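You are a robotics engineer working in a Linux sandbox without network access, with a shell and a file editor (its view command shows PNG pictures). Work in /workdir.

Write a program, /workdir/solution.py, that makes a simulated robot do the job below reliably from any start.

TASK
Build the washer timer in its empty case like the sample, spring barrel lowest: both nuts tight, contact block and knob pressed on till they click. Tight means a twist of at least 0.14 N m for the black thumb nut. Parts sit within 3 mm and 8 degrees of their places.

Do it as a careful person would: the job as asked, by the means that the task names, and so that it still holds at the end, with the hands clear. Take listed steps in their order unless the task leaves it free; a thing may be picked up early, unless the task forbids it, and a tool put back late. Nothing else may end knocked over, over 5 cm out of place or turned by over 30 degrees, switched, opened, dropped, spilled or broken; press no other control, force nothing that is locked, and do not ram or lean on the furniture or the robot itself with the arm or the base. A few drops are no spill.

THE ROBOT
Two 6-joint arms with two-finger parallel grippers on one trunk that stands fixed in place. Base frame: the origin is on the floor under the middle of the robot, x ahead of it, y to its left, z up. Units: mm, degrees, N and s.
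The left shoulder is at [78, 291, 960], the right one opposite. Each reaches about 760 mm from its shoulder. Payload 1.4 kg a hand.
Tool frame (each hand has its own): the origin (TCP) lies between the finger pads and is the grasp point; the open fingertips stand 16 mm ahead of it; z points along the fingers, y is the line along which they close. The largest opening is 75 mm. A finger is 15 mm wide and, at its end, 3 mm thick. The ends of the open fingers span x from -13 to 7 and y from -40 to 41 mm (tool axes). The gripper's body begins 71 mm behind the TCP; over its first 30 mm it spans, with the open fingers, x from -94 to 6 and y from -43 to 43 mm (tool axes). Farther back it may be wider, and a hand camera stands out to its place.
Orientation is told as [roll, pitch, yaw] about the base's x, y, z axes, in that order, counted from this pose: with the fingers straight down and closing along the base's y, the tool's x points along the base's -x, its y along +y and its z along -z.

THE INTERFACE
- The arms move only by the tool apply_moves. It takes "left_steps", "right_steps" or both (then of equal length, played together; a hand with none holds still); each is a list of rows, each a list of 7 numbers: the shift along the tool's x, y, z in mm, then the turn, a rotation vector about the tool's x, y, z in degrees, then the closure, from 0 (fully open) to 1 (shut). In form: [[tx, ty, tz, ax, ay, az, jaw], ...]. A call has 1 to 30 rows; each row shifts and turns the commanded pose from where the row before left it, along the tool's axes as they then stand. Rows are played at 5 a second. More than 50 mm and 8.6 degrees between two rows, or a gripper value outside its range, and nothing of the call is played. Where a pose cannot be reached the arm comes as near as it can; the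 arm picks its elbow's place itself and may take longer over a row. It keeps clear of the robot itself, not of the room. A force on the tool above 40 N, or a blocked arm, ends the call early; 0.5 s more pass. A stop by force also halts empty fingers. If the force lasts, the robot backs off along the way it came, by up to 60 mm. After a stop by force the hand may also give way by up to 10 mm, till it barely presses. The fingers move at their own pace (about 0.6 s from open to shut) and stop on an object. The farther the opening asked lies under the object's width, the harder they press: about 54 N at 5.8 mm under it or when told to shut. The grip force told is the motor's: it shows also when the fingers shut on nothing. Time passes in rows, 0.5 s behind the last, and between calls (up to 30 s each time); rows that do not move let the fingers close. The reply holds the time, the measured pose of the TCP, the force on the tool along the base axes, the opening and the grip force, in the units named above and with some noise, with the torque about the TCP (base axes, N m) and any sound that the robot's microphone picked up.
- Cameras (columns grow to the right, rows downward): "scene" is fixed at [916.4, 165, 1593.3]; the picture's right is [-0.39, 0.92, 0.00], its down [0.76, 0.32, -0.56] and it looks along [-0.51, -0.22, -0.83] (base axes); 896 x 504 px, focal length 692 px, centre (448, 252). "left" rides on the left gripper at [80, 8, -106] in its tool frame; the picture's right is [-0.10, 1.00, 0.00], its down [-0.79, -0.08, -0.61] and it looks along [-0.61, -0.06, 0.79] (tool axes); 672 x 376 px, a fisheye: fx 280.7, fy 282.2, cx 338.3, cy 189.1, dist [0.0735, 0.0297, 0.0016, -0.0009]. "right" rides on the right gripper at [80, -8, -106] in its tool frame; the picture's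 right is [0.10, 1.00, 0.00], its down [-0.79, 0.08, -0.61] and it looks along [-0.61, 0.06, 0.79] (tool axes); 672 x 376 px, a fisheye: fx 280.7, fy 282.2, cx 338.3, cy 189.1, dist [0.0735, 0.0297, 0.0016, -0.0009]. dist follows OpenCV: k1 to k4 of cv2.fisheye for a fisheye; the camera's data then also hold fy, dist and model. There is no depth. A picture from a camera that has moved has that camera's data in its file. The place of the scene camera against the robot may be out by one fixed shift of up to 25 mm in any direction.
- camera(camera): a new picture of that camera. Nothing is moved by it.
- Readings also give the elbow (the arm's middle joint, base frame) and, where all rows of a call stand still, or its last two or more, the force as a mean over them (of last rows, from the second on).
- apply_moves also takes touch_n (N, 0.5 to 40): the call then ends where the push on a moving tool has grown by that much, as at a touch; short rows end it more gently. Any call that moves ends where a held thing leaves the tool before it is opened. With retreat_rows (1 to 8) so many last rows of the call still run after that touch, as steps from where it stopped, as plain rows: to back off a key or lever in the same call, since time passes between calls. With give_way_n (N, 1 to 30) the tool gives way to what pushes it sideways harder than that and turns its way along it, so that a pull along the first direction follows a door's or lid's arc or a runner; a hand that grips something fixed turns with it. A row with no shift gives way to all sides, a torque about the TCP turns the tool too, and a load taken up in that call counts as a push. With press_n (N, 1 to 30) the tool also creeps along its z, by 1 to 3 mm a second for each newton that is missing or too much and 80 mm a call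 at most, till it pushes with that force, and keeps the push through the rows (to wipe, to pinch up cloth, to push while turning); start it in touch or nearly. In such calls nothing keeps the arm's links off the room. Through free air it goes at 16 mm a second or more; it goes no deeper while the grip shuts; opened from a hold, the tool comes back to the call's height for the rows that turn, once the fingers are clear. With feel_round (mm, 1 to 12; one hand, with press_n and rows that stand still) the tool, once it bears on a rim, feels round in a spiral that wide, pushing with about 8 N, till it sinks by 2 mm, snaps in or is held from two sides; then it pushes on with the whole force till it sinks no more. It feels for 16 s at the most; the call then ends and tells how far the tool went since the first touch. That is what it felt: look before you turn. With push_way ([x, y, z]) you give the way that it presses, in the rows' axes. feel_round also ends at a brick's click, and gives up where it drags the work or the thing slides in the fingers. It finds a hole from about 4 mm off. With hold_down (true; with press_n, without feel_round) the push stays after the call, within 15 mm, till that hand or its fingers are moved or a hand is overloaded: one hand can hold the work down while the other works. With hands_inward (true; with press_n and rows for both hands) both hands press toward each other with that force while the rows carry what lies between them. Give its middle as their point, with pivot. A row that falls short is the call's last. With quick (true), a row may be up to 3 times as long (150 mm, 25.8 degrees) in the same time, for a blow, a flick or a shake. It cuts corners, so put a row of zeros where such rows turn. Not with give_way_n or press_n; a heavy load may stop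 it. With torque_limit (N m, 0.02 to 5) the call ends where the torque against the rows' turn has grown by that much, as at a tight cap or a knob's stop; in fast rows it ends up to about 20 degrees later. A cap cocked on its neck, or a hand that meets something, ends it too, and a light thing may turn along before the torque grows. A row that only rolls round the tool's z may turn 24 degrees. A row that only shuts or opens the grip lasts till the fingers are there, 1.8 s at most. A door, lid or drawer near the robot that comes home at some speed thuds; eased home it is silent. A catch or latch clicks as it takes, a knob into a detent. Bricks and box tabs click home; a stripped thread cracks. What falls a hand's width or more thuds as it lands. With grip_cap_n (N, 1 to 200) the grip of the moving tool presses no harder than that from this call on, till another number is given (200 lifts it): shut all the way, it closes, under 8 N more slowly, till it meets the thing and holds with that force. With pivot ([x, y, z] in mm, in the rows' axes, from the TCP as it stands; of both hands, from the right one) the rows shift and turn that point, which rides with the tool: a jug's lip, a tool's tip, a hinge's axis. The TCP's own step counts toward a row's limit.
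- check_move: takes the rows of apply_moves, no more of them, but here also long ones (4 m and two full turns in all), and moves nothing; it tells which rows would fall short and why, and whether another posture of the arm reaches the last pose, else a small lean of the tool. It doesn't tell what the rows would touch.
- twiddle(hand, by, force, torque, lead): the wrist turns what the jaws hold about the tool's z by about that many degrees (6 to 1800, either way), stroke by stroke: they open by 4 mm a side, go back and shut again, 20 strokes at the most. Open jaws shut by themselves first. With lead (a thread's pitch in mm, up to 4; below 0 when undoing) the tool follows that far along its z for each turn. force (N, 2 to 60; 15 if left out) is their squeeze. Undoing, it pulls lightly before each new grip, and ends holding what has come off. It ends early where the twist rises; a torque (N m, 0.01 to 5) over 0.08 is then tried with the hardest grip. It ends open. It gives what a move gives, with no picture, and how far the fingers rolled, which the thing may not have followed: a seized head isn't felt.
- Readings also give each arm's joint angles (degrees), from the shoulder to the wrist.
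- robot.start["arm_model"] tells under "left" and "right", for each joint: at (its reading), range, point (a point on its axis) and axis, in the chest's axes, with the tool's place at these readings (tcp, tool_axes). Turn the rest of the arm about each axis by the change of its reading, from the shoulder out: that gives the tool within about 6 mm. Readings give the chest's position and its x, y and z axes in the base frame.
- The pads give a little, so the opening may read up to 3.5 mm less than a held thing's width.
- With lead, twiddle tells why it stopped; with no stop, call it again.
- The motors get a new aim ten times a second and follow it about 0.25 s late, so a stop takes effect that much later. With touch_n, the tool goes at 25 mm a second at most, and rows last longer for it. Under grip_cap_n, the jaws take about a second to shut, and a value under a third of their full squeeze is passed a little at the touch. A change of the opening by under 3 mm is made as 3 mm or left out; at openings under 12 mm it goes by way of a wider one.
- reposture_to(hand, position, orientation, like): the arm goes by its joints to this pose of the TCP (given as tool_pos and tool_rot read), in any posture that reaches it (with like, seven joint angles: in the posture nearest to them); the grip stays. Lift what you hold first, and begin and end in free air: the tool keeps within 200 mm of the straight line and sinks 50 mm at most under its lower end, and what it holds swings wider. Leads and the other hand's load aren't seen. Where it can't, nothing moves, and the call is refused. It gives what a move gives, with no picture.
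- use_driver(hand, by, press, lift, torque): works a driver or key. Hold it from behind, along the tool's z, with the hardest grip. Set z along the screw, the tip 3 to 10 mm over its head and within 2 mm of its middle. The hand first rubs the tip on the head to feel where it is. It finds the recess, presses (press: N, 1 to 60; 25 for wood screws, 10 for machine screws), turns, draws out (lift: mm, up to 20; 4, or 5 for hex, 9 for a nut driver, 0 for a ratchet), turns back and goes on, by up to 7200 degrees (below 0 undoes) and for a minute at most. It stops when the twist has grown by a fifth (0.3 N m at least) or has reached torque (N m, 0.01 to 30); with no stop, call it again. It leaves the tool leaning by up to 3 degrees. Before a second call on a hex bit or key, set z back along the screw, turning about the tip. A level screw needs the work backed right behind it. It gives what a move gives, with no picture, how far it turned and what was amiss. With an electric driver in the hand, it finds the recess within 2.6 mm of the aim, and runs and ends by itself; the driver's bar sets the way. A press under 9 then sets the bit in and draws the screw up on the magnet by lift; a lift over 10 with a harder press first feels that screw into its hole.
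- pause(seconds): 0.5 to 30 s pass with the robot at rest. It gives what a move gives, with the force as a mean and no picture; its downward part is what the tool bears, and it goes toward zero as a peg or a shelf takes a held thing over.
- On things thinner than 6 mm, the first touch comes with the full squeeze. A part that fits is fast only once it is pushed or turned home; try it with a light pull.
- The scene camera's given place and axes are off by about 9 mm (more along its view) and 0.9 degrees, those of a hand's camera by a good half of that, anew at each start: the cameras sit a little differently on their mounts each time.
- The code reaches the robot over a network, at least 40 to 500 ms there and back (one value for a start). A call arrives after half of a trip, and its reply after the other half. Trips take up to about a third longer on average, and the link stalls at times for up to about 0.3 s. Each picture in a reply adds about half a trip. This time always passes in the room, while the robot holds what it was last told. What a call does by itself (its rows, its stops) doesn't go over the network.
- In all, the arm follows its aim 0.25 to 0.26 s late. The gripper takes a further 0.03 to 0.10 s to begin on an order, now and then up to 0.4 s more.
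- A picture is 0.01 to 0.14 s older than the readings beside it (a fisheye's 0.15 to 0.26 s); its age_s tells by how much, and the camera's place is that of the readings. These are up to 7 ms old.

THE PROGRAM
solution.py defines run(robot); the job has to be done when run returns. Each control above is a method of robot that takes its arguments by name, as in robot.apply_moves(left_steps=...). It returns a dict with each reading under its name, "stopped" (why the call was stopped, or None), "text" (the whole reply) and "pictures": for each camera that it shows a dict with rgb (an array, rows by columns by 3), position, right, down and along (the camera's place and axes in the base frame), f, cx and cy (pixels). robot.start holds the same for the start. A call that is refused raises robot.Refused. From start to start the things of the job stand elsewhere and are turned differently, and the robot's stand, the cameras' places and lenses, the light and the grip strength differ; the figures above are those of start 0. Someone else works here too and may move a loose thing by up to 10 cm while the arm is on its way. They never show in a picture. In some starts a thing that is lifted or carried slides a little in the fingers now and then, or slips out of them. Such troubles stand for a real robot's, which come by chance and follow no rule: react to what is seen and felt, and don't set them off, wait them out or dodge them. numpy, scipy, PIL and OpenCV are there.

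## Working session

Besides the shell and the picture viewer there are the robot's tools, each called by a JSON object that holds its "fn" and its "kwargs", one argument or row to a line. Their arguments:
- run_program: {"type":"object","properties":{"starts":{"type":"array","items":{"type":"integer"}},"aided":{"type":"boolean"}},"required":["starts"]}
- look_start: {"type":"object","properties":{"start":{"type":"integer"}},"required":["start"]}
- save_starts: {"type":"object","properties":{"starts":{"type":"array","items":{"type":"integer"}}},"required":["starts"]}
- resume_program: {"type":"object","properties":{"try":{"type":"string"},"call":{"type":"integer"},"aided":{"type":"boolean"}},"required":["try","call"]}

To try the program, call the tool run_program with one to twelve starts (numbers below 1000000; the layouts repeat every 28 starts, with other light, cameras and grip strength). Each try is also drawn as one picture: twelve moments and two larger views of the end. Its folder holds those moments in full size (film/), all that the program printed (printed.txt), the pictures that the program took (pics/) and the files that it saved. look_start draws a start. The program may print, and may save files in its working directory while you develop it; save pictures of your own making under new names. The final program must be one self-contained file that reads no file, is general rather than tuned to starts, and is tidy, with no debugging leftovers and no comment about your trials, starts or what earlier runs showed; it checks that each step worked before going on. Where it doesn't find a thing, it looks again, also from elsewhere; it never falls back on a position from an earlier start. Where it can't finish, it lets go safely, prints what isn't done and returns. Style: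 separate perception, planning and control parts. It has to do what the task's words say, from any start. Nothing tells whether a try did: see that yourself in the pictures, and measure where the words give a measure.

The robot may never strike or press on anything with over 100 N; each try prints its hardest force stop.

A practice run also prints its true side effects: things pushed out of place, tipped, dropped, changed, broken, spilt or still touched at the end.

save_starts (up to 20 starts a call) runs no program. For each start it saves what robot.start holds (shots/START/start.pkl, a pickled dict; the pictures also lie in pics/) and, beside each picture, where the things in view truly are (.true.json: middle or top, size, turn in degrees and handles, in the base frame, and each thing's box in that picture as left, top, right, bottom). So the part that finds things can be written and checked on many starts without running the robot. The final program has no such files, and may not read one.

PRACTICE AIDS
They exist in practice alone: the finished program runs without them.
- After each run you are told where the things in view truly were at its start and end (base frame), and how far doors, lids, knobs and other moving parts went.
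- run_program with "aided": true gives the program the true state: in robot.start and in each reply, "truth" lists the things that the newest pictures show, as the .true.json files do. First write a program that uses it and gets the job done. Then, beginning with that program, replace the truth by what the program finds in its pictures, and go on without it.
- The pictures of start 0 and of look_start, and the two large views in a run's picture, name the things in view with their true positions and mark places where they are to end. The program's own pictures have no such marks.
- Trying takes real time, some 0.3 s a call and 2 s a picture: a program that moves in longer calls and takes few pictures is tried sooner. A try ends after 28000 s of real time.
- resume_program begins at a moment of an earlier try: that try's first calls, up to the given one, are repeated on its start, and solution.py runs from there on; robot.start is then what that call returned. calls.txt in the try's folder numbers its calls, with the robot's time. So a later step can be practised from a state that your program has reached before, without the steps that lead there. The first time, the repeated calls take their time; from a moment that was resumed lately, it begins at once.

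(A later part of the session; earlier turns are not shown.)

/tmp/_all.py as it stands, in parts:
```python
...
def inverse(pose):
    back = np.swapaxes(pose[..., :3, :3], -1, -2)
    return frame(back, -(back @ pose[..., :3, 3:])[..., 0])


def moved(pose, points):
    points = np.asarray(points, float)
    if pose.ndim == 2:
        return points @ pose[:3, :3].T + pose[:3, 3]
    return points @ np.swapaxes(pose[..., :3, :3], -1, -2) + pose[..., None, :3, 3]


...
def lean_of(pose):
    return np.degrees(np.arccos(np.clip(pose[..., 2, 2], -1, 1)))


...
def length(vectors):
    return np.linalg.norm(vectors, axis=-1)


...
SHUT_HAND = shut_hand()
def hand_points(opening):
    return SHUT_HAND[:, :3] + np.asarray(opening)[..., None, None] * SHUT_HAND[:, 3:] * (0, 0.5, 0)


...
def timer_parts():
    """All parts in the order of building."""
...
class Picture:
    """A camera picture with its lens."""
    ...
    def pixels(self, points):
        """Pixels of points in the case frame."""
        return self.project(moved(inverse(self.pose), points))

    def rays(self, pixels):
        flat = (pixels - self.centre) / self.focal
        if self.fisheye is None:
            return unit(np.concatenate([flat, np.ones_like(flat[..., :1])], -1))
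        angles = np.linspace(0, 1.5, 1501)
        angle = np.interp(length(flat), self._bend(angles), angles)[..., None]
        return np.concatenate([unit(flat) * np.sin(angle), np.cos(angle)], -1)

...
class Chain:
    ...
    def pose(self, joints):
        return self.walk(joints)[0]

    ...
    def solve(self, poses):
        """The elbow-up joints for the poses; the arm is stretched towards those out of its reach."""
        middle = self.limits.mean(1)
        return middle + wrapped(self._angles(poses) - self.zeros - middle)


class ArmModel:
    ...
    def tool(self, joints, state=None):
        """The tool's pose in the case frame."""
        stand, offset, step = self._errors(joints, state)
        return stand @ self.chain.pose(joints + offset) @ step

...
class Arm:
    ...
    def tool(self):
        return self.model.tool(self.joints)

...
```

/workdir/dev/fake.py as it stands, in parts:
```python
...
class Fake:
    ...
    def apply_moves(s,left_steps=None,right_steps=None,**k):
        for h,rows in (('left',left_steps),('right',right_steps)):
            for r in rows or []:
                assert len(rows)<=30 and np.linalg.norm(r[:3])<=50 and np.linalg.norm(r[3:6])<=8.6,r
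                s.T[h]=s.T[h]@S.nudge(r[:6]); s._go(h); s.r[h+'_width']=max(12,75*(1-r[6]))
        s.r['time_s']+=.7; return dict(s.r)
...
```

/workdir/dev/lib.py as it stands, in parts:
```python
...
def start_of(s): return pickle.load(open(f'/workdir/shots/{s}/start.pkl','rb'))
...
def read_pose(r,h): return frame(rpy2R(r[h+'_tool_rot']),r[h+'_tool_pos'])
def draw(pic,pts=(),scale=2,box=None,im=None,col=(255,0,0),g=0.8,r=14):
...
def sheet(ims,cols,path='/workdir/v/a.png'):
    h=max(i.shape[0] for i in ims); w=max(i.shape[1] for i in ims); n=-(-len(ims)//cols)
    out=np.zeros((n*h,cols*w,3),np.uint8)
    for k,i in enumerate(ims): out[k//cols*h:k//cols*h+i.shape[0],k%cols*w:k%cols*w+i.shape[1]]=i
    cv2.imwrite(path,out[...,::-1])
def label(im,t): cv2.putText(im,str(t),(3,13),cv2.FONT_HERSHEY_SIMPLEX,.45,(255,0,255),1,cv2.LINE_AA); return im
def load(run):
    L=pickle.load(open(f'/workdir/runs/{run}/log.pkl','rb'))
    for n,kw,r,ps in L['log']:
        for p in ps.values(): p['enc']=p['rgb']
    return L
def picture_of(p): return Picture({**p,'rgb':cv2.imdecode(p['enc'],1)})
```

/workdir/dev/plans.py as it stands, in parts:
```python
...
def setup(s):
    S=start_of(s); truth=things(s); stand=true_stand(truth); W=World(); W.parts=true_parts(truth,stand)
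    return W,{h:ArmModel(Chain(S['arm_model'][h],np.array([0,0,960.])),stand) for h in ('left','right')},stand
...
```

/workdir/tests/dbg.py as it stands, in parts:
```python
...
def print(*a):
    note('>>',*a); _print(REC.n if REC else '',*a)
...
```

View /workdir/v/a.png

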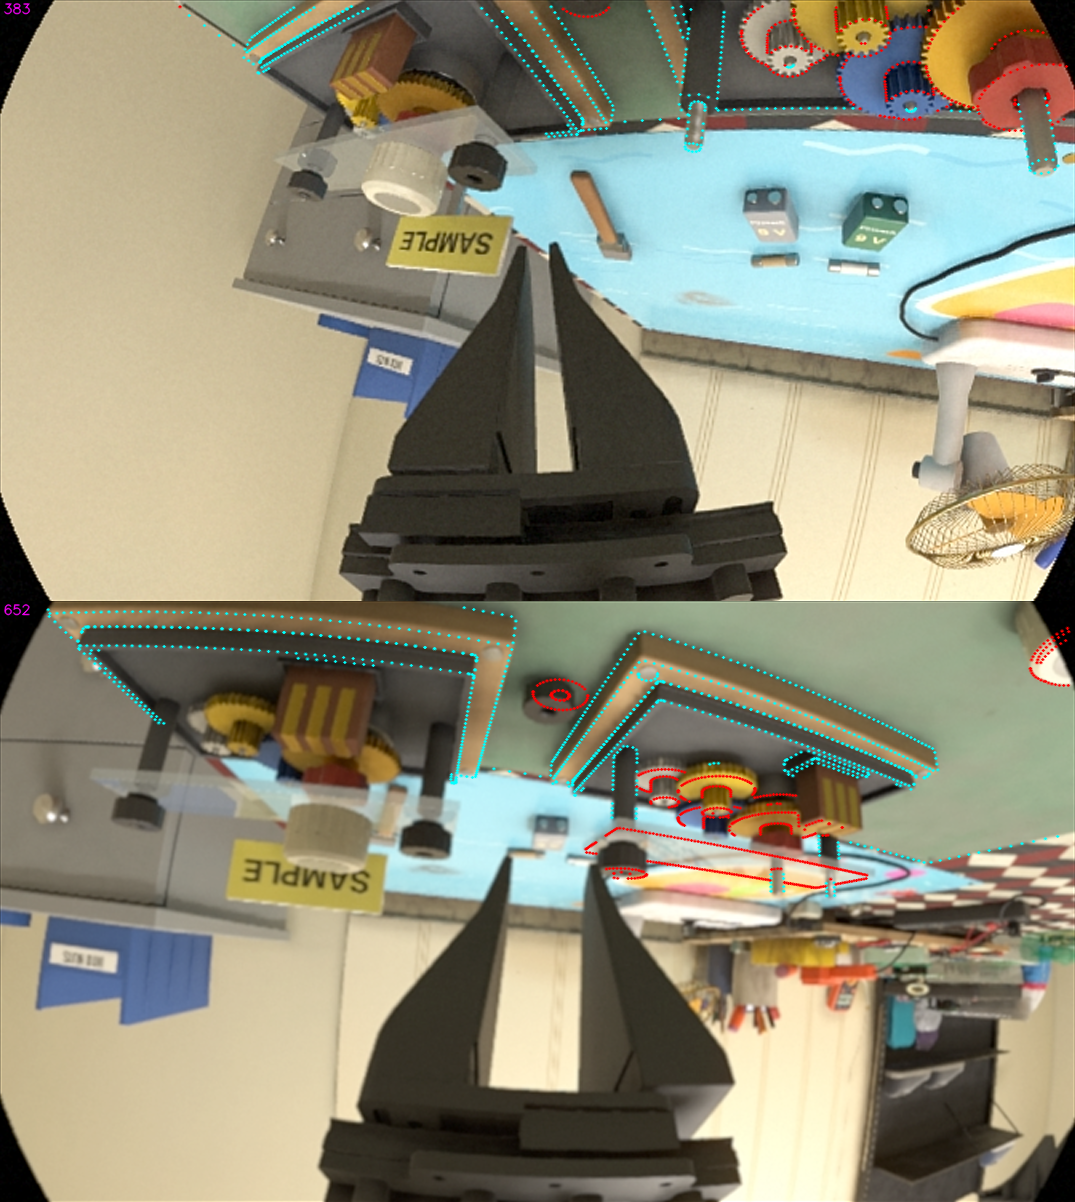

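```bash
cd /workdir; for s in 9 21 5 20; do echo "--- $s"; awk '/checkpoint switch/{f=1} f' runs/021_start$s/printed.txt | cut -c1-150 | head -24; done
```

```text
--- 9
134|222 checkpoint switch cam
134|222 == switch cam left 3 [5.0 284.0 0.0] 15/-60 [0.0 22.0 41.7] 15/-70 12.0
136|228      cam 0.93/159 s0 [0.5 0.1 -0.1]
136|228    sight 0.62 [-0.0 0.0 0.0]
136|228    fit 0.66/83 sink 0.3 [-0.3 0.2 -0.1] [4.7 284.2 -0.1] lean 1
138|230      cam 0.91/84 s2 [-0.6 0.3 -0.0]
138|230    fit 0.57/85 sink 0.3 [0.8 -0.5 0.1] [4.9 284.0 -0.0] lean 2
140|232      cam rejected 0.68/78 s1
140|232    fit 0.37/83 sink 0.4 [-0.8 1.0 -0.1] [4.2 285.1 -0.2] lean 2
140|232   at grip: ahead 0.5 aside 1.5 deep 1.3 open 57
141|233   shut 24.1 54.1
144|240      cam 0.76/846 s0 [-0.2 0.0 -0.2]
144|240    held 0.00,0.22/61 [0.2 0.1 3.1 -0.0 -0.4 0.0] SLID
146|242      cam 0.77/752 s12 [0.2 -0.5 0.6]
146|242    held 0.22,0.20/58 [-0.1 0.1 -0.0 -0.0 -0.0 0.0] 
146|242   hover [-2.0 -0.1 3.3 -0.2 0.4 -0.1]
148|246   peck [-2.2 -0.2 3.3 -0.1 0.4 -0.1]
151|249      cam 0.76/774 s0 [0.0 -0.0 -0.0]
151|249    held 0.21,0.20/49 [0.1 0.0 0.1 -0.0 0.0 0.0] 
151|249   hover [0.6 0.6 7.0 0.1 -0.2 0.1]
153|253   peck [-0.9 -0.2 3.0 0.1 -0.4 0.9]
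156|256      cam 0.78/773 s1 [0.1 0.1 0.0]
156|256    held 0.25,0.26/55 [0.1 0.0 0.0 -0.0 -0.0 0.0] 
156|256   hover [0.1 -1.2 7.6 -0.2 -0.2 0.1]
--- 21
115|242 checkpoint switch cam
115|242 == switch cam right 3 [-151.0 -49.0 0.0] 5/-70 [0.0 22.0 41.7] 5/-10 12.0
116|247   !! right hand out of reach, approached as far as the arm can: row 11 (row 11: the arm would meet the robot's body; short by 4.0 mm and 1.0 d
116|247   short [-0.9 0.5 0.7 -0.2 -0.2 0.2]
119|250      cam 0.82/769 s2 [0.1 0.8 -0.2]
119|250    sight 0.09 [1.0 0.0 0.0]
119|250    fit 0.32/86 sink 0.4 [-0.1 -0.8 -0.0] [-150.1 -49.8 -0.0] lean 0
119|250    sight 0.09 [1.0 0.0 0.0]
119|250    fit 0.32/86 sink 0.4 [-0.1 -0.8 -0.0] [-150.1 -49.8 -0.0] lean 0
the switch cam is not where it was seen
120|253   short [-0.1 2.7 -0.4 0.3 -0.2 0.1]
126|268      cam 0.85/943 s2 [1.1 0.0 -0.4]
128|273      cam 0.88/818 s3 [1.0 0.1 -0.7]
130|280      cam 0.70/294 s1 [0.2 -0.0 -0.6]
132|285      cam 0.93/887 s2 [1.1 -0.5 -0.4]
134|289      cam 0.78/954 s0 [0.1 0.1 -0.3]
134|289 search switc? conta[-104.0 278.0 6.0] top p[-106.0 -195.0 10.0] thumb[11.0 -93.0 0.0] thumb[73.0 8.0 0.0] knob[39.0 342.0 -3.0]
the switch cam is nowhere to be seen
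136|295 search switc[-151.0 -49.0 0.0] conta[-104.0 278.0 6.0] top p[-106.0 -195.0 10.0] thumb[11.0 -93.0 0.0] thumb[73.0 8.0 0.0] knob[39.0 342.0 -3.
136|295 == switch cam right 3 [-151.0 -49.0 0.0] 5/-70 [0.0 22.0 41.7] 5/-10 12.0
137|302   !! right hand out of reach, approached as far as the arm can: row 11 (row 11: the arm would meet the robot's body; short by 4.0 mm and 0.0 d
137|302   short [0.4 -0.3 1.7 -1.9 0.1 1.1]
139|305   !! right hand out of reach, approached as far as the arm can: row 3 (row 3: the arm would meet the robot's body; short by 14.0 mm and 3.0 de
139|305   short [-0.2 0.5 1.1 -0.9 0.0 0.1]
--- 5
184|374 checkpoint switch cam
187|390      cam 0.77/817 s1 [-0.4 -1.9 6.3]
189|394      cam 0.73/645 s4 [-3.1 0.2 -2.1]
191|399      cam 0.72/865 s5 [1.5 3.1 -0.3]
191|399 mount [-3.0 5.6 -3.4 -0.1 0.0 0.0] 0.872344385485858
191|399 == switch cam PULL right 17 [-40.0 -98.0 0.0] 47/0 [-84.0 0.0 0.0]
193|405      cam 0.69/858 s3 [-1.8 0.7 -1.3]
193|405    sight 0.19 [-1.0 1.0 0.0]
193|405    fit 0.73/37 sink 0.3 [-0.3 -1.0 -0.0] [-41.3 -98.0 -0.0] lean 0
193|405    sight 0.19 [-1.0 1.0 0.0]
193|405    fit 0.73/37 sink 0.3 [-0.3 -1.0 -0.0] [-41.3 -98.0 -0.0] lean 0
the switch cam is not where it was seen
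194|407   short [0.0 0.6 -3.6 1.9 -0.0 0.2]
200|425      cam 0.76/161 s2 [0.2 0.7 -0.9]
203|437      cam 0.80/554 s8 [0.1 3.3 0.1]
206|448      cam rejected 0.92/37 s0
208|453      cam 0.68/661 s1 [-0.6 -0.0 0.3]
210|456      cam 0.87/312 s4 [-0.1 -0.9 -0.4]
210|456 search switc? conta[-141.0 172.0 6.0] top p[-103.0 -195.0 10.0] thumb[-121.0 245.0 0.0] thumb[-69.0 205.0 0.0] knob[-68.0 329.0 -3.0]
the switch cam is nowhere to be seen
212|461 search switc[-40.0 -98.0 0.0] conta[-141.0 172.0 6.0] top p[-103.0 -195.0 10.0] thumb[-121.0 245.0 0.0] thumb[-69.0 205.0 0.0] knob[-68.0 329.
212|461 == switch cam PULL right 17 [-40.0 -98.0 0.0] 47/0 [-84.0 0.0 0.0]
214|473      cam 0.71/994 s8 [0.3 2.8 0.2]
214|473    sight 0.66 [-1.0 0.0 0.0]
--- 20
116|211 checkpoint switch cam
120|228      cam 0.88/820 s1 [1.1 0.1 -0.4]
122|231      cam 0.80/656 s2 [-0.2 -0.9 0.2]
122|231 search switc[65.0 184.0 0.0] conta[-93.0 -71.0 6.0] top p[-106.0 -195.0 10.0] thumb[-30.0 -91.0 0.0] thumb[-79.0 245.0 0.0] knob[-70.0 402.0 -
122|231 == switch cam right 4 [65.0 184.0 0.0] 25/-10 [0.0 22.0 41.7] 25/-10 12.0
124|236      cam 0.72/370 s3 [-1.3 0.0 -1.1]
124|236    sight 0.63 [1.0 0.0 0.0]
124|236    fit 0.69/85 sink 0.3 [-0.0 0.1 -0.3] [66.0 184.1 -0.3] lean 3
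126|238      cam 0.77/332 s3 [0.5 -0.0 0.4]
126|238    fit 0.63/83 sink 0.3 [0.1 -0.6 -0.2] [66.6 183.4 -0.0] lean 4
128|240      cam 0.70/287 s3 [0.3 0.1 0.1]
128|240    fit 0.49/84 sink 0.3 [-0.3 0.6 -0.5] [66.6 184.1 -0.4] lean 3
128|240   at grip: ahead 2.2 aside 0.9 deep 0.0 open 57
129|242   shut 23.6 56.9
132|246      cam 0.85/1146 s2 [-0.6 1.0 -0.0]
132|246    held 0.34,0.34/65 [-0.3 0.2 -0.2 -0.0 0.0 0.0] 
134|248      cam 0.84/1140 s23 [1.0 -0.8 0.4]
134|248    held 0.39,0.39/65 [-0.0 0.1 -0.0 -0.0 0.0 0.0] 
134|248   hover [-0.1 -3.3 4.0 -0.1 -0.1 -0.2]
135|251   peck [1.9 0.6 -8.8 1.1 -0.8 -4.3]
137|254   lowered [1.5 0.6 -0.4 0.2 -0.3 0.4]
140|257      cam rejected 0.71/1146 s684
140|257   check 0.30/57 height 11.1 lean 0 0.0 0.0 0.0 0.3 0.3 0.2 0.2 0.1
140|257 == switch cam right 4 [0.0 22.0 52.8] 25/-20 [0.0 22.0 41.7] 25/-10 12.0
```

```bash
cd /workdir/dev; python3 - <<'E'
exec(open('/workdir/dev/lib.py').read())
P=timer_parts(); ims=[]
for run,ns in (('021_start9',(138,140,144)),('021_start21',(119,)),('021_start20',(128,132)),('021_start5',(193,)),('021_start4',(247,)),('021_start14',(158,))):
  L=load(run)
  for n in ns:
    s=L['shots'][n]; name,kw,r,ps=L['log'][s['at']]
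    pic=picture_of(list(ps.values())[0]); pic.pose=s['pose']; tool=pic.pose@inverse(s['mount'])
    q=tool@s['held'] if s['index'] is not None else s['parts'][5]
    c=pic.pixels(moved(q,P[5].solid.middle))
    ims.append(label(draw(pic,[],4.5,(c[0]-45,c[1]-42,c[0]+45,c[1]+42)),f'{run[-7:]} {n}'))
sheet(ims,3)
E
```

```text
(no output)
```

View /workdir/v/a.png

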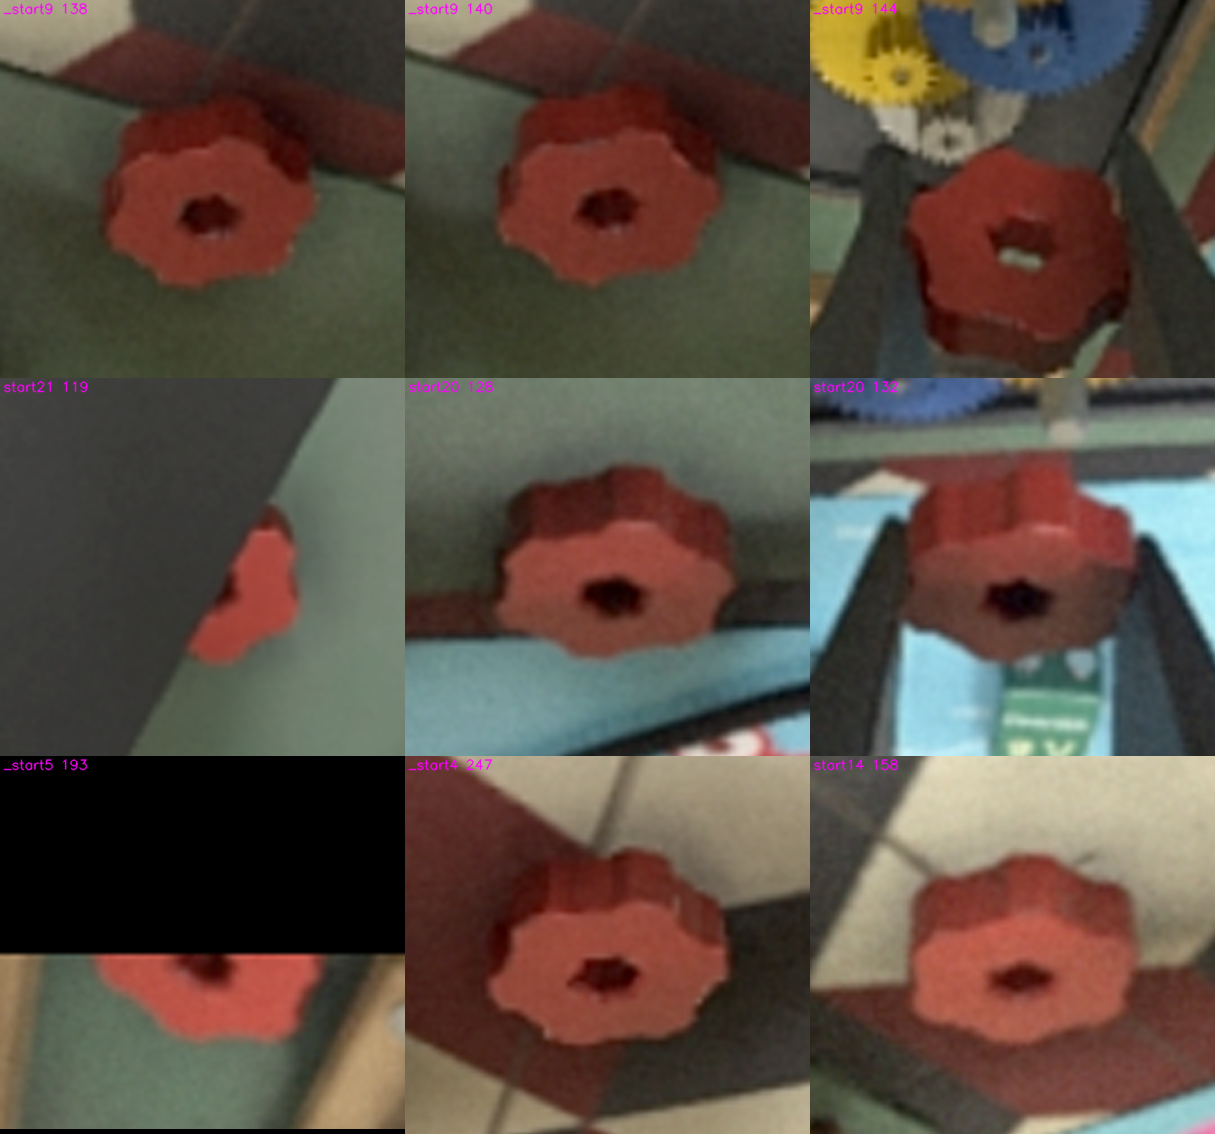

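```bash
cd /workdir/dev; python3 - <<'E'
exec(open('/workdir/dev/lib.py').read())
L=load('021_start9')
for k in range(138,150):
    n,kw,r,ps=L['log'][k]
    print(k+1,n,r.get('time_s'),r.get('left_width'),r.get('left_grasp_force'),r.get('left_force'),r.get('left_tool_pos'),[(t['centre'],t.get('tilt'),t['yaw'],t.get('size')) for t in r.get('truth',[]) if 'cam' in t['name']], [l for l in r['text'].split('\n') if 'heard' in l])
print([t for t in L['log'][143][2]['truth'] if 'cam' in t['name']])
P=timer_parts()
for run in sorted(glob.glob('/workdir/runs/0[12]*')):
    run=run.split('/')[-1]
    try: L=load(run); L['shots']
    except Exception as e: continue
    o=[]; last=None
    for n,s in L['shots'].items():
        if s['index'] is None: last=None; continue
        if last==s['index']: continue
        last=s['index']; name=P[s['index']].name
        q=s['pose']@inverse(s['mount'])@s['held']
        ts=[t for t in L['log'][s['at']][2].get('truth',[]) if name in t['name']]
        if ts: t=max(ts,key=lambda t:t['centre'][2] if t['centre'][2]!=801 else 0); o.append(f"{name[:4]} {t.get('tilt',0)}/{lean_of(q):.0f}")
    print(run,*o,sep=' | ')
E
python3 show.py 021_start21 119 --part 5 --full --scale 1.5 --cols 1
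```

```text
139 apply_moves 232.0 56.9 0.0 [-0.6, 1.9, 5.8] [352.4, 275.1, 753.0] [([355.0, 276.0, 742.0], 0, -67.0, [25.0, 25.0, 8.0])] []
140 camera None None None None None [([355.0, 276.0, 742.0], 0, -67.0, [25.0, 25.0, 8.0])] []
141 apply_moves 233.3 24.1 54.1 [-0.6, 1.2, 7.0] [351.7, 271.6, 752.9] [([354.0, 271.0, 751.0], 86, -100.0, [25.0, 25.0, 8.0])] []
142 apply_moves 235.0 24.1 53.5 [-0.1, 0.1, -2.1] [354.3, 271.4, 781.2] [([356.0, 271.0, 779.0], 86, -101.0, [25.0, 25.0, 8.0])] []
143 apply_moves 240.2 23.9 54.6 [-4.4, 2.4, -0.5] [534.0, 88.9, 850.5] [([536.0, 90.0, 847.0], 87, -115.0, [25.0, 25.0, 8.0])] []
144 camera None None None None None [([536.0, 90.0, 847.0], 87, -115.0, [25.0, 25.0, 8.0])] []
145 apply_moves 242.2 23.9 53.6 [-3.8, 2.6, 1.8] [532.4, 87.0, 822.4] [([535.0, 89.0, 819.0], 86, -112.0, [25.0, 25.0, 8.0])] []
146 camera None None None None None [([535.0, 89.0, 819.0], 86, -112.0, [25.0, 25.0, 8.0])] []
147 apply_moves 244.9 23.9 53.9 [-3.1, 3.0, 4.7] [532.6, 86.6, 821.7] [([535.0, 88.0, 819.0], 86, -112.0, [25.0, 25.0, 8.0])] []
148 apply_moves 246.1 23.9 53.9 [-0.8, 1.2, 6.7] [532.7, 86.6, 821.7] [([535.0, 88.0, 819.0], 86, -113.0, [25.0, 25.0, 8.0])] []
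149 apply_moves 247.6 23.9 54.2 [0.3, 0.3, -1.1] [529.9, 88.0, 835.7] [([532.0, 89.0, 831.0], 85, -109.0, [25.0, 25.0, 8.0])] []
150 apply_moves 249.2 23.9 54.2 [0.4, 1.0, 1.4] [535.1, 86.7, 825.9] [([538.0, 88.0, 823.0], 87, -114.0, [25.0, 25.0, 8.0])] []
[{'name': 'switch cam', 'centre': [536.0, 90.0, 847.0], 'size': [25.0, 25.0, 8.0], 'yaw': -115.0, 'tilt': 87, 'foot_top_z': [832.0, 863.0]}]
017_start19
018_start0 | spri 0/0 | whit 1/1 | yell 0/1 | blue 1/0 | bras 1/1 | swit 1/0 | cont 89/90 | cont 13/13 | cont 1/0 | top  1/1 | top  0/0 | top  2/1 | thum 0/0
018_start19 | spri 1/1 | whit 0/0 | yell 1/0 | blue 1/0 | bras 0/1 | swit 3/0 | cont 11/12 | cont 1/1
019_start0
020_start0 | thum 1/0 | knob 0/0
021_start14 | spri 1/0 | whit 0/0 | yell 1/0 | blue 3/0 | bras 1/1 | swit 0/0 | cont 12/13 | cont 1/1 | top  1/1 | top  2/1 | thum 1/0
021_start20 | spri 0/1 | whit 0/0 | yell 1/0 | blue 1/0 | bras 1/1 | swit 3/0
021_start21 | spri 1/1 | whit 1/0 | yell 2/0 | blue 0/0 | bras 0/0
021_start4 | spri 1/0 | whit 2/0 | yell 0/0 | blue 1/0 | bras 0/0 | swit 1/0 | cont 90/90 | cont 13/12 | cont 0/0 | thum 3/0 | top  1/1 | top  1/0 | thum 0/0
021_start5 | spri 1/2 | whit 1/1 | yell 0/1 | blue 1/1 | bras 1/1
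021_start9 | spri 1/0 | whit 0/0 | yell 3/2 | blue 0/0 | bras 0/0 | swit 87/0
```

View /workdir/v/a.png

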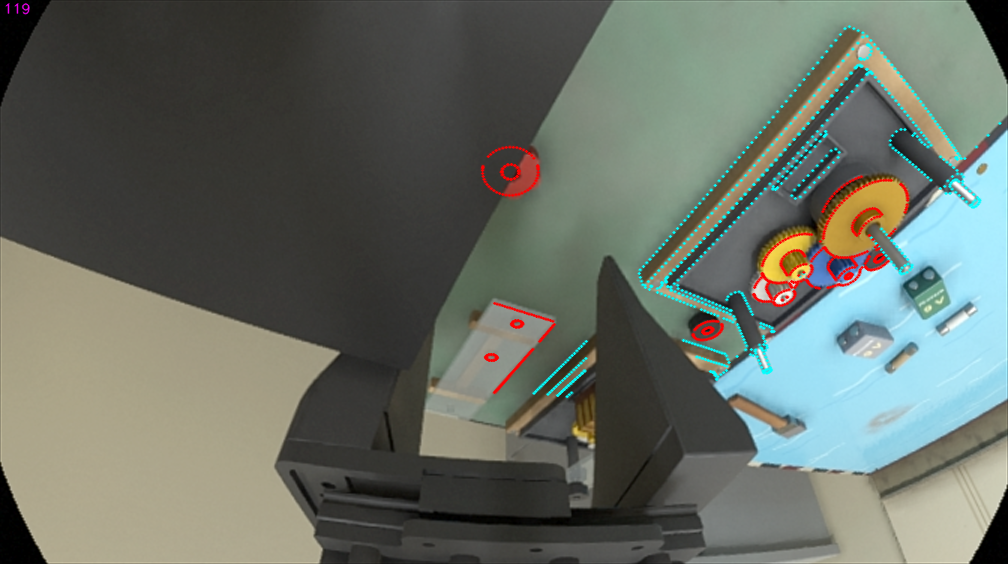

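```bash
cd /workdir/dev; python3 - <<'E'
exec(open('/workdir/dev/lib.py').read())
ims=[]
for s in (21,24,1,19):
    S=start_of(s); pic=Picture(S['pictures']['scene']); pic.pose=pic.told
    pts=[]
    for z in (900,):
        pts+=[(170,y,z) for y in range(-400,401,10)]+[(x,y,z) for x in range(0,171,10) for y in (-400,400)]
    ims.append(label(draw(pic,pic.pixels(np.array(pts,float)),0.85),s))
sheet(ims,2)
E
```

```text
(no output)
```

View /workdir/v/a.png

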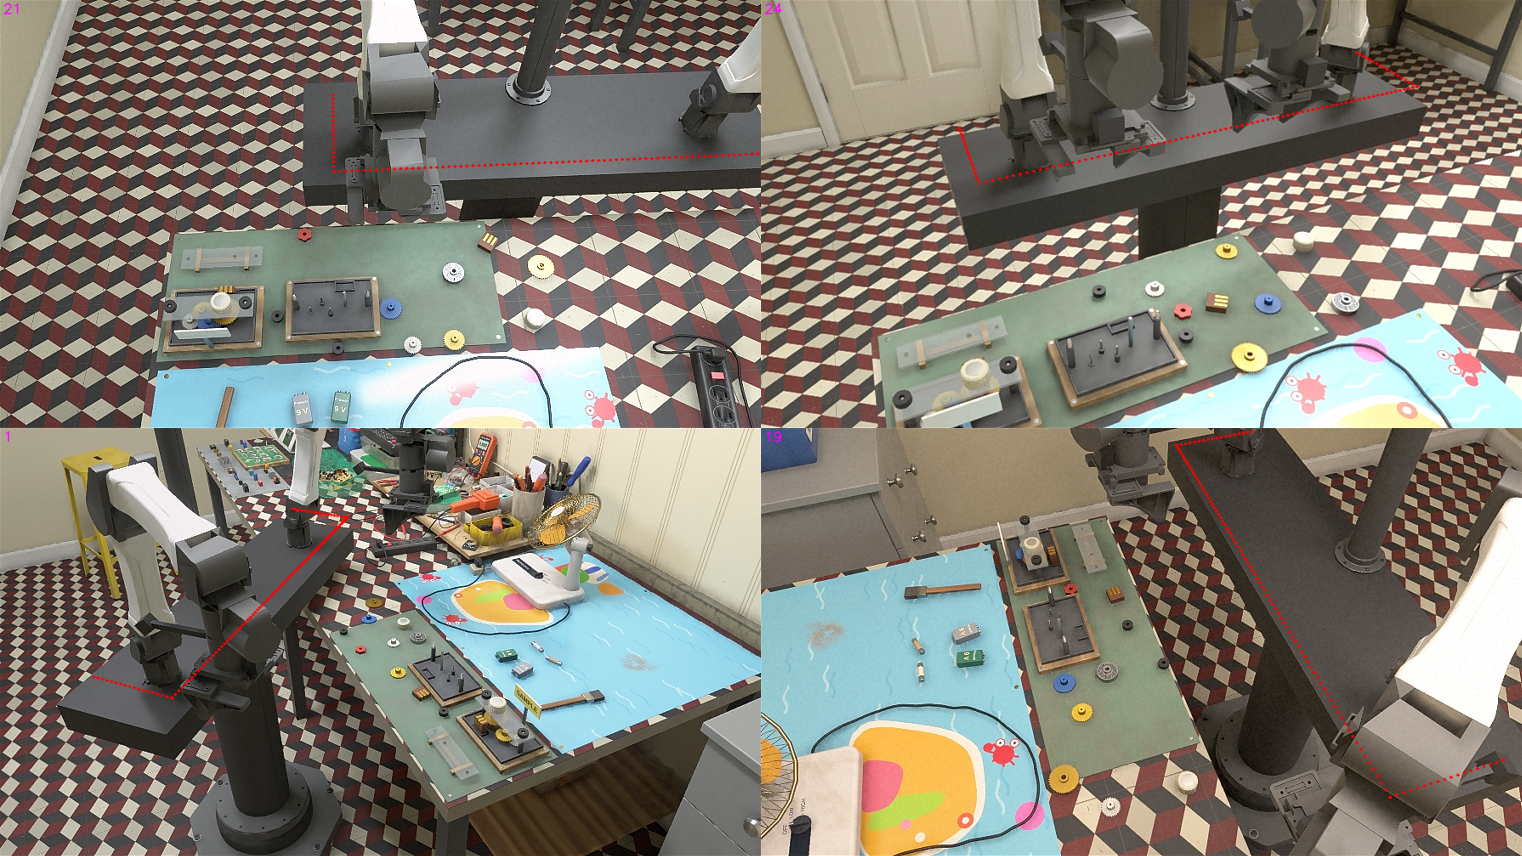

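```bash
cd /workdir/dev; python3 - <<'E'
exec(open('/workdir/dev/lib.py').read())
def tri(obs):
    A=np.zeros((3,3)); b=np.zeros(3); R=[]
    for s,u in obs:
        pic=Picture(start_of(s)['pictures']['scene']); d=pic.told[:3,:3]@pic.rays(np.array(u)/0.85); o=pic.told[:3,3]
        M=np.eye(3)-np.outer(d,d); A+=M; b+=M@o; R.append((M,o))
    p=np.linalg.solve(A,b); return p,[round(length(M@(p-o)),1) for M,o in R]
print('top front right',tri([(21,(304,178)),(24,(968-761,222)),(1,(171,729-428))]))
print('bottom front right',tri([(21,(305,204)),(24,(969-761,249)),(1,(176,757-428))]))
print('top back right',tri([(21,(304,90)),(24,(940-761,140)),(1,(58,707-428))]))
E
cd /workdir; grep -n "^14[01]\|^139" runs/021_start9/calls.txt | cut -c1-200; sed -n 136,146p runs/021_start9/calls.txt | cut -c1-200
cp solution.py bak/solution_021.py
cat > solution.py <<'E'
import numpy as np
def cam(r): return [(t['centre'],t.get('tilt'),t['yaw']) for t in r.get('truth',[]) if 'cam' in t['name']]
def run(robot):
    print(cam(robot.start))
    r=robot.apply_moves(left_steps=[[0,0,0,0,0,0,1]]); print('full',r['left_width'],r['left_grasp_force'],r['left_force'],cam(r))
E
```

```text
top front right (array([ 175.3 , -436.7 ,  858.33]), [np.float64(24.5), np.float64(17.5), np.float64(7.8)])
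bottom front right (array([ 181.14, -444.59,  802.33]), [np.float64(16.1), np.float64(12.1), np.float64(5.7)])
top back right (array([ -57.78, -446.06,  851.47]), [np.float64(11.5), np.float64(13.9), np.float64(4.2)])
139:139 232.0 s apply_moves
140:140 232.1 s camera
141:141 233.3 s apply_moves
136 228.0 s camera
137 229.9 s apply_moves
138 230.0 s camera
139 232.0 s apply_moves
140 232.1 s camera
141 233.3 s apply_moves
142 235.0 s apply_moves
143 240.2 s apply_moves
144 240.3 s camera
145 242.2 s apply_moves
146 242.3 s camera
```

{"fn": "resume_program", "kwargs": {
  "try": "021_start9",
  "call": 140,
  "aided": true
}}

```text
start 9: the program ran to its end; ended at 233 s after 1 calls; force stops 0; side effects: tm cam is still touched; picture: runs/022_start9/film.png
truly, at the start (base frame, mm): spring barrel middle [270.0, 276.0, 743.0], turned -57.0 degrees; white gear middle [334.0, 355.0, 742.0], turned 19.0 degrees; yellow gear middle [632.0, 96.0, 745.0], turned -54.0 degrees; blue gear middle [407.0, 53.0, 745.0], turned -157.0 degrees; brass gear middle [473.0, 158.0, 743.0], turned -37.0 degrees; switch cam middle [355.0, 276.0, 742.0], turned -67.0 degrees; timer top plate middle [613.0, -141.0, 750.0], turned -41.0 degrees; contact block middle [297.0, 115.0, 744.0], turned -24.0 degrees; black thumb nut middle [373.0, 227.0, 744.0], turned 156.0 degrees; black thumb nut middle [450.0, 219.0, 744.0], turned -69.0 degrees; timer knob middle [368.0, 139.0, 747.0], turned -174.0 degrees; fan cord middle [572.0, 379.0, 742.0]; block battery middle [663.0, 197.0, 744.0], turned 125.0 degrees; soldering gun plug middle [207.0, 597.0, 773.0], turned -54.0 degrees
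truly, at the end (base frame, mm): white gear middle [584.0, 52.0, 762.0], turned 11.0 degrees; yellow gear middle [561.0, 56.0, 767.0], turned 17.0 degrees; blue gear middle [565.0, 81.0, 772.0], turned -166.0 degrees; brass gear middle [537.0, 88.0, 775.0], turned -44.0 degrees; switch cam middle [354.0, 271.0, 752.0], turned -118.0 degrees; timer top plate middle [613.0, -141.0, 750.0], turned -41.0 degrees; contact block middle [297.0, 115.0, 744.0], turned -24.0 degrees; black thumb nut middle [373.0, 227.0, 744.0], turned 156.0 degrees; black thumb nut middle [450.0, 219.0, 744.0], turned -69.0 degrees; timer knob middle [368.0, 139.0, 747.0], turned -174.0 degrees; fan cord middle [572.0, 379.0, 742.0]; block battery middle [663.0, 197.0, 744.0], turned 125.0 degrees; socket block middle [514.0, 578.0, 747.0], turned -55.0 degrees; fan plug middle [514.0, 578.0, 769.0], turned -55.0 degrees; steel cap middle [436.0, 611.0, 743.0], turned -45.0 degrees; soldering gun plug middle [207.0, 597.0, 773.0], turned -54.0 degrees
truly, parts that move: power strip switch turns from -12 (shut) to 12 (open) degrees: 12 at the start, 12 to 12 on the way, 12 at the end
[([355.0, 276.0, 742.0], 0, -67.0)]
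full 24.1 53.8 [-1.3, 0.0, 9.0] [([354.0, 271.0, 752.0], 90, -118.0)]
```

```bash
cd /workdir; cat > solution.py <<'E'
import numpy as np
def cam(r): return [(t['centre'],t.get('tilt'),t['yaw']) for t in r.get('truth',[]) if 'cam' in t['name']]
def run(robot):
    def go(n,c,d=(0,0,0),**kw):
        r=robot.apply_moves(left_steps=[[*d,0,0,0,c]],**kw); print(n,r['time_s'],r['left_width'],r['left_grasp_force'],r['left_force'],r['left_tool_pos'],cam(r)); return r
    for cap in (10,20,35,200):
        go(f'cap{cap}',1,grip_cap_n=cap)
    for k in range(2):
        go('open',1-40/75)
        go('shut',1)
E
```

```text
(no output)
```

{"fn": "resume_program", "kwargs": {
  "try": "021_start9",
  "call": 140,
  "aided": true
}}

```text
start 9: the program ran to its end; ended at 243 s after 8 calls; force stops 0; side effects: tm cam is still touched; picture: runs/023_start9/film.png
truly, at the start (base frame, mm): spring barrel middle [270.0, 276.0, 743.0], turned -57.0 degrees; white gear middle [334.0, 355.0, 742.0], turned 19.0 degrees; yellow gear middle [632.0, 96.0, 745.0], turned -54.0 degrees; blue gear middle [407.0, 53.0, 745.0], turned -157.0 degrees; brass gear middle [473.0, 158.0, 743.0], turned -37.0 degrees; switch cam middle [355.0, 276.0, 742.0], turned -67.0 degrees; timer top plate middle [613.0, -141.0, 750.0], turned -41.0 degrees; contact block middle [297.0, 115.0, 744.0], turned -24.0 degrees; black thumb nut middle [373.0, 227.0, 744.0], turned 156.0 degrees; black thumb nut middle [450.0, 219.0, 744.0], turned -69.0 degrees; timer knob middle [368.0, 139.0, 747.0], turned -174.0 degrees; fan cord middle [572.0, 379.0, 742.0]; block battery middle [663.0, 197.0, 744.0], turned 125.0 degrees; soldering gun plug middle [207.0, 597.0, 773.0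], turned -54.0 degrees
truly, at the end (base frame, mm): white gear middle [584.0, 52.0, 762.0], turned 11.0 degrees; yellow gear middle [561.0, 56.0, 767.0], turned 17.0 degrees; blue gear middle [565.0, 81.0, 772.0], turned -166.0 degrees; brass gear middle [537.0, 88.0, 775.0], turned -44.0 degrees; switch cam middle [355.0, 271.0, 742.0], turned -62.0 degrees; timer top plate middle [613.0, -141.0, 750.0], turned -41.0 degrees; contact block middle [297.0, 115.0, 744.0], turned -24.0 degrees; black thumb nut middle [373.0, 227.0, 744.0], turned 156.0 degrees; black thumb nut middle [450.0, 219.0, 744.0], turned -69.0 degrees; timer knob middle [368.0, 139.0, 747.0], turned -174.0 degrees; fan cord middle [572.0, 379.0, 742.0]; block battery middle [663.0, 197.0, 744.0], turned 125.0 degrees; socket block middle [514.0, 578.0, 747.0], turned -55.0 degrees; fan plug middle [514.0, 578.0, 769.0], turned -55.0 degrees; steel cap middle [436.0, 611.0, 743.0], turned -45.0 degrees; soldering gun plug middle [207.0, 597.0, 773.0], turned -54.0 degrees
cap10 235.4 23.8 19.3 [-0.8, 0.9, 8.0] [351.8, 271.7, 753.1] [([355.0, 271.0, 742.0], 0, -62.0)]
cap20 236.7 23.7 21.1 [-2.0, 1.0, 7.9] [351.8, 271.8, 753.1] [([355.0, 271.0, 742.0], 0, -62.0)]
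cap35 237.9 23.5 31.9 [-1.5, 1.4, 7.7] [351.8, 271.9, 753.1] [([355.0, 271.0, 742.0], 0, -62.0)]
cap200 238.7 23.3 53.2 [-1.4, 1.2, 7.5] [351.8, 271.9, 753.1] [([355.0, 271.0, 742.0], 0, -62.0)]
open 239.7 40.2 0.0 [-1.1, 1.4, 6.8] [352.8, 275.4, 753.2] [([355.0, 271.0, 742.0], 0, -62.0)]
shut 240.6 23.3 54.4 [-0.2, 0.3, 6.5] [352.1, 272.0, 753.1] [([355.0, 271.0, 743.0], 0, -62.0)]
open 241.6 40.0 0.1 [-0.2, 1.5, 7.1] [352.7, 273.3, 753.1] [([355.0, 271.0, 742.0], 0, -62.0)]
shut 242.6 23.3 54.1 [-1.1, 0.2, 7.3] [352.5, 272.0, 753.1] [([355.0, 271.0, 742.0], 0, -62.0)]
```

```bash
cd /workdir/dev; python3 - <<'E'
exec(open('/workdir/dev/lib.py').read())
L=load('021_start21'); s=L['shots'][119]; name,kw,r,ps=L['log'][s['at']]
pic=picture_of(list(ps.values())[0]); pic.pose=pic.told
print(pic.told.round(2))
for u in ((610,0),(530,145),(435,315),(420,370),(0,237),(340,352)):
    d=pic.told[:3,:3]@pic.rays(np.array(u)/1.5); o=pic.told[:3,3]
    print(u,[ (o+d*(z-o[2])/d[2]).round() for z in (850,800)])
import re
for run in sorted(glob.glob('/workdir/runs/0[12]*')):
    run=run.split('/')[-1]
    try: L=load(run)
    except Exception: continue
    for k,(n,kw,r,ps) in enumerate(L['log']):
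        m=[l for l in r['text'].split('\n') if 'out of reach' in l]
        if m:
            side=m[0].split()[0]; T=read_pose(r,side); pts=moved(T,hand_points(r[side+'_width']))
            d=np.maximum(np.maximum(pts-(170,440,850),(-60,-440,800)-pts),0); j=length(d).argmin()
            print(run,k+1,m[0][55:160],T[:3,3],'clear',length(d).min().round(1),SHUT_HAND[j])
E
```

```text
[[   0.91    0.32    0.26  165.7 ]
 [   0.41   -0.66   -0.62 -350.3 ]
 [  -0.03    0.67   -0.74  912.7 ]
 [   0.      0.      0.      1.  ]]
(610, 0) [array([ 179., -350.,  850.]), array([ 190., -350.,  800.])]
(530, 145) [array([ 179., -375.,  850.]), array([ 190., -394.,  800.])]
(435, 315) [array([ 177., -419.,  850.]), array([ 187., -474.,  800.])]
(420, 370) [array([ 180., -441.,  850.]), array([ 192., -513.,  800.])]
(0, 237) [array([  51., -450.,  850.]), array([ -41., -529.,  800.])]
(340, 352) [array([ 159., -444.,  850.]), array([ 154., -518.,  800.])]
018_start0 481 an: row 1 (row 1: the arm can't take that pose from this posture; short by 0.0 mm and 3.0 degrees) [626.4 -69.3 820.3] clear 311.9 [  96.   -8. -122.    0.]
020_start0 2 n: row 7 (row 7: joint 4 at its end (1 is at the shoulder); short by 29.0 mm and 3.0 degrees) [  85.6  532.4 1097.3] clear 244.8 [ 4.5 -3.2 15.7 -1. ]
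021_start21 116 an: row 11 (row 11: the arm would meet the robot's body; short by 4.0 mm and 1.0 degrees) [ 199.5 -429.5  809.6] clear 0.0 [ 3.28 -3.98  9.   -1.  ]
021_start21 137 an: row 11 (row 11: the arm would meet the robot's body; short by 4.0 mm and 0.0 degrees) [ 195.1 -431.   811.3] clear 0.0 [ 3.43  0.   12.   -1.  ]
021_start21 139 an: row 3 (row 3: the arm would meet the robot's body; short by 14.0 mm and 3.0 degrees) [ 198.4 -431.1  811.3] clear 0.0 [ 3.28 -3.98  9.   -1.  ]
021_start21 141 an: row 1 (row 1: the arm would meet the robot's body; short by 4.0 mm and 1.0 degrees) [ 198.  -431.5  811.3] clear 0.0 [ 3.28 -3.98  9.   -1.  ]
021_start21 144 an: row 3 (row 3: the arm would meet the robot's body; short by 3.0 mm and 3.0 degrees) [ 197.3 -433.2  834.5] clear 0.0 [ 4.2  0.  15.7 -1. ]
021_start21 146 an: row 1 (row 1: the arm would meet the robot's body; short by 4.0 mm and 0.0 degrees) [ 198.2 -432.5  834.2] clear 0.0 [ 4.2  0.  15.7 -1. ]
021_start21 148 an: row 3 (row 3: the arm would meet the robot's body; short by 10.0 mm and 5.0 degrees) [ 198.8 -432.9  835.4] clear 0.0 [ 4.2 -3.2 15.7 -1. ]
021_start21 151 an: row 4 (row 4: the arm would meet the robot's body; short by 3.0 mm and 3.0 degrees) [ 199.8 -431.4  857.1] clear 0.0 [ 4.2 -3.2 15.7 -1. ]
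021_start21 153 an: row 3 (row 3: the arm would meet the robot's body; short by 4.0 mm and 1.0 degrees) [ 200.7 -431.2  857.4] clear 0.0 [ 4.2 -3.2 15.7 -1. ]
021_start21 155 an: row 3 (row 3: the arm would meet the robot's body; short by 8.0 mm and 3.0 degrees) [ 200.8 -432.9  859.2] clear 0.0 [ 4.2 -3.2 15.7 -1. ]
021_start5 48 n: row 19 (row 19: the arm would meet the robot's body; short by 11.0 mm and 1.0 degrees) [305.9 160.9 814.8] clear 4.4 [  99.6    9.8 -115.8    0. ]
021_start5 50 n: row 3 (row 3: the arm would meet the robot's body; short by 9.0 mm and 1.0 degrees) [307.5 157.7 817. ] clear 6.1 [  99.6    9.8 -115.8    0. ]
021_start5 52 n: row 3 (row 3: the arm would meet the robot's body; short by 11.0 mm and 1.0 degrees) [306.3 158.6 816.9] clear 5.9 [  99.6    9.8 -115.8    0. ]
```

```bash
cd /workdir/dev; python3 - <<'E'
from plans import *
for s in range(28):
    W,models,stand=setup(s)
    o=[(p.name,moved(inverse(stand),p.pose[:3,3])[:2].round().tolist()) for p in W.parts if moved(inverse(stand),p.pose[:3,3])[0]<300]
    print(s,o)
c=models['right'].chain; print(c.limits, c.points, models['left'].chain.limits)
E
```

```text
0 [('white gear', [253.0, 128.0])]
1 [('brass gear', [288.0, 257.0]), ('thumb nut', [267.0, 98.0])]
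2 [('yellow gear', [255.0, 240.0]), ('knob', [294.0, 306.0])]
3 [('yellow gear', [262.0, 354.0])]
4 [('switch cam', [297.0, 285.0])]
5 [('spring barrel', [299.0, 292.0])]
6 []
7 [('white gear', [236.0, 182.0]), ('blue gear', [203.0, 285.0])]
8 [('spring barrel', [285.0, 53.0]), ('contact block', [262.0, -379.0]), ('top plate', [286.0, -485.0]), ('thumb nut', [238.0, -455.0])]
9 [('spring barrel', [270.0, 276.0])]
10 [('white gear', [271.0, 125.0])]
11 [('spring barrel', [224.0, 64.0]), ('switch cam', [202.0, 255.0]), ('contact block', [249.0, 200.0]), ('thumb nut', [259.0, 135.0]), ('knob', [267.0, 261.0])]
12 [('thumb nut', [276.0, 72.0])]
13 [('spring barrel', [291.0, 322.0]), ('yellow gear', [298.0, 235.0])]
14 []
15 []
16 [('blue gear', [242.0, 278.0]), ('contact block', [214.0, 197.0]), ('knob', [296.0, 131.0])]
17 []
18 [('white gear', [227.0, 249.0]), ('yellow gear', [268.0, 81.0]), ('brass gear', [272.0, 210.0]), ('thumb nut', [249.0, 24.0])]
19 []
20 [('knob', [252.0, 130.0])]
21 [('spring barrel', [286.0, -174.0]), ('brass gear', [278.0, -12.0]), ('switch cam', [192.0, -439.0]), ('contact block', [240.0, -111.0]), ('top plate', [236.0, -585.0])]
22 [('brass gear', [246.0, 301.0]), ('thumb nut', [264.0, 182.0])]
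23 [('spring barrel', [293.0, -107.0]), ('brass gear', [297.0, 76.0]), ('switch cam', [285.0, -249.0]), ('top plate', [286.0, -485.0]), ('thumb nut', [234.0, -87.0]), ('thumb nut', [298.0, -203.0]), ('knob', [252.0, -37.0])]
24 [('white gear', [297.0, -190.0]), ('yellow gear', [263.0, -47.0]), ('top plate', [286.0, -485.0]), ('thumb nut', [272.0, -270.0]), ('knob', [296.0, 79.0])]
25 [('blue gear', [278.0, 328.0]), ('contact block', [183.0, 282.0])]
26 [('spring barrel', [239.0, -242.0]), ('blue gear', [263.0, -109.0]), ('brass gear', [291.0, -14.0]), ('switch cam', [200.0, -311.0]), ('contact block', [241.0, -319.0]), ('top plate', [238.0, -585.0]), ('thumb nut', [198.0, -81.0]), ('thumb nut', [294.0, -495.0])]
27 [('knob', [268.0, 62.0])]
[[-148.  173.]
 [ -88.  118.]
 [   2.  175.]
 [ -88.   88.]
 [   2.  178.]
 [-118.  118.]] [[  60.  -300.   919.1]
 [  77.6 -309.6  960. ]
 [ 100.  -321.9 1222.8]
 [ 321.3 -442.9 1216.6]
 [ 355.  -461.3 1142. ]
 [ 319.6 -442.5 1107.3]] [[-148.  173.]
 [ -88.  118.]
 [   2.  175.]
 [ -88.   88.]
 [   2.  178.]
 [-118.  118.]]
```

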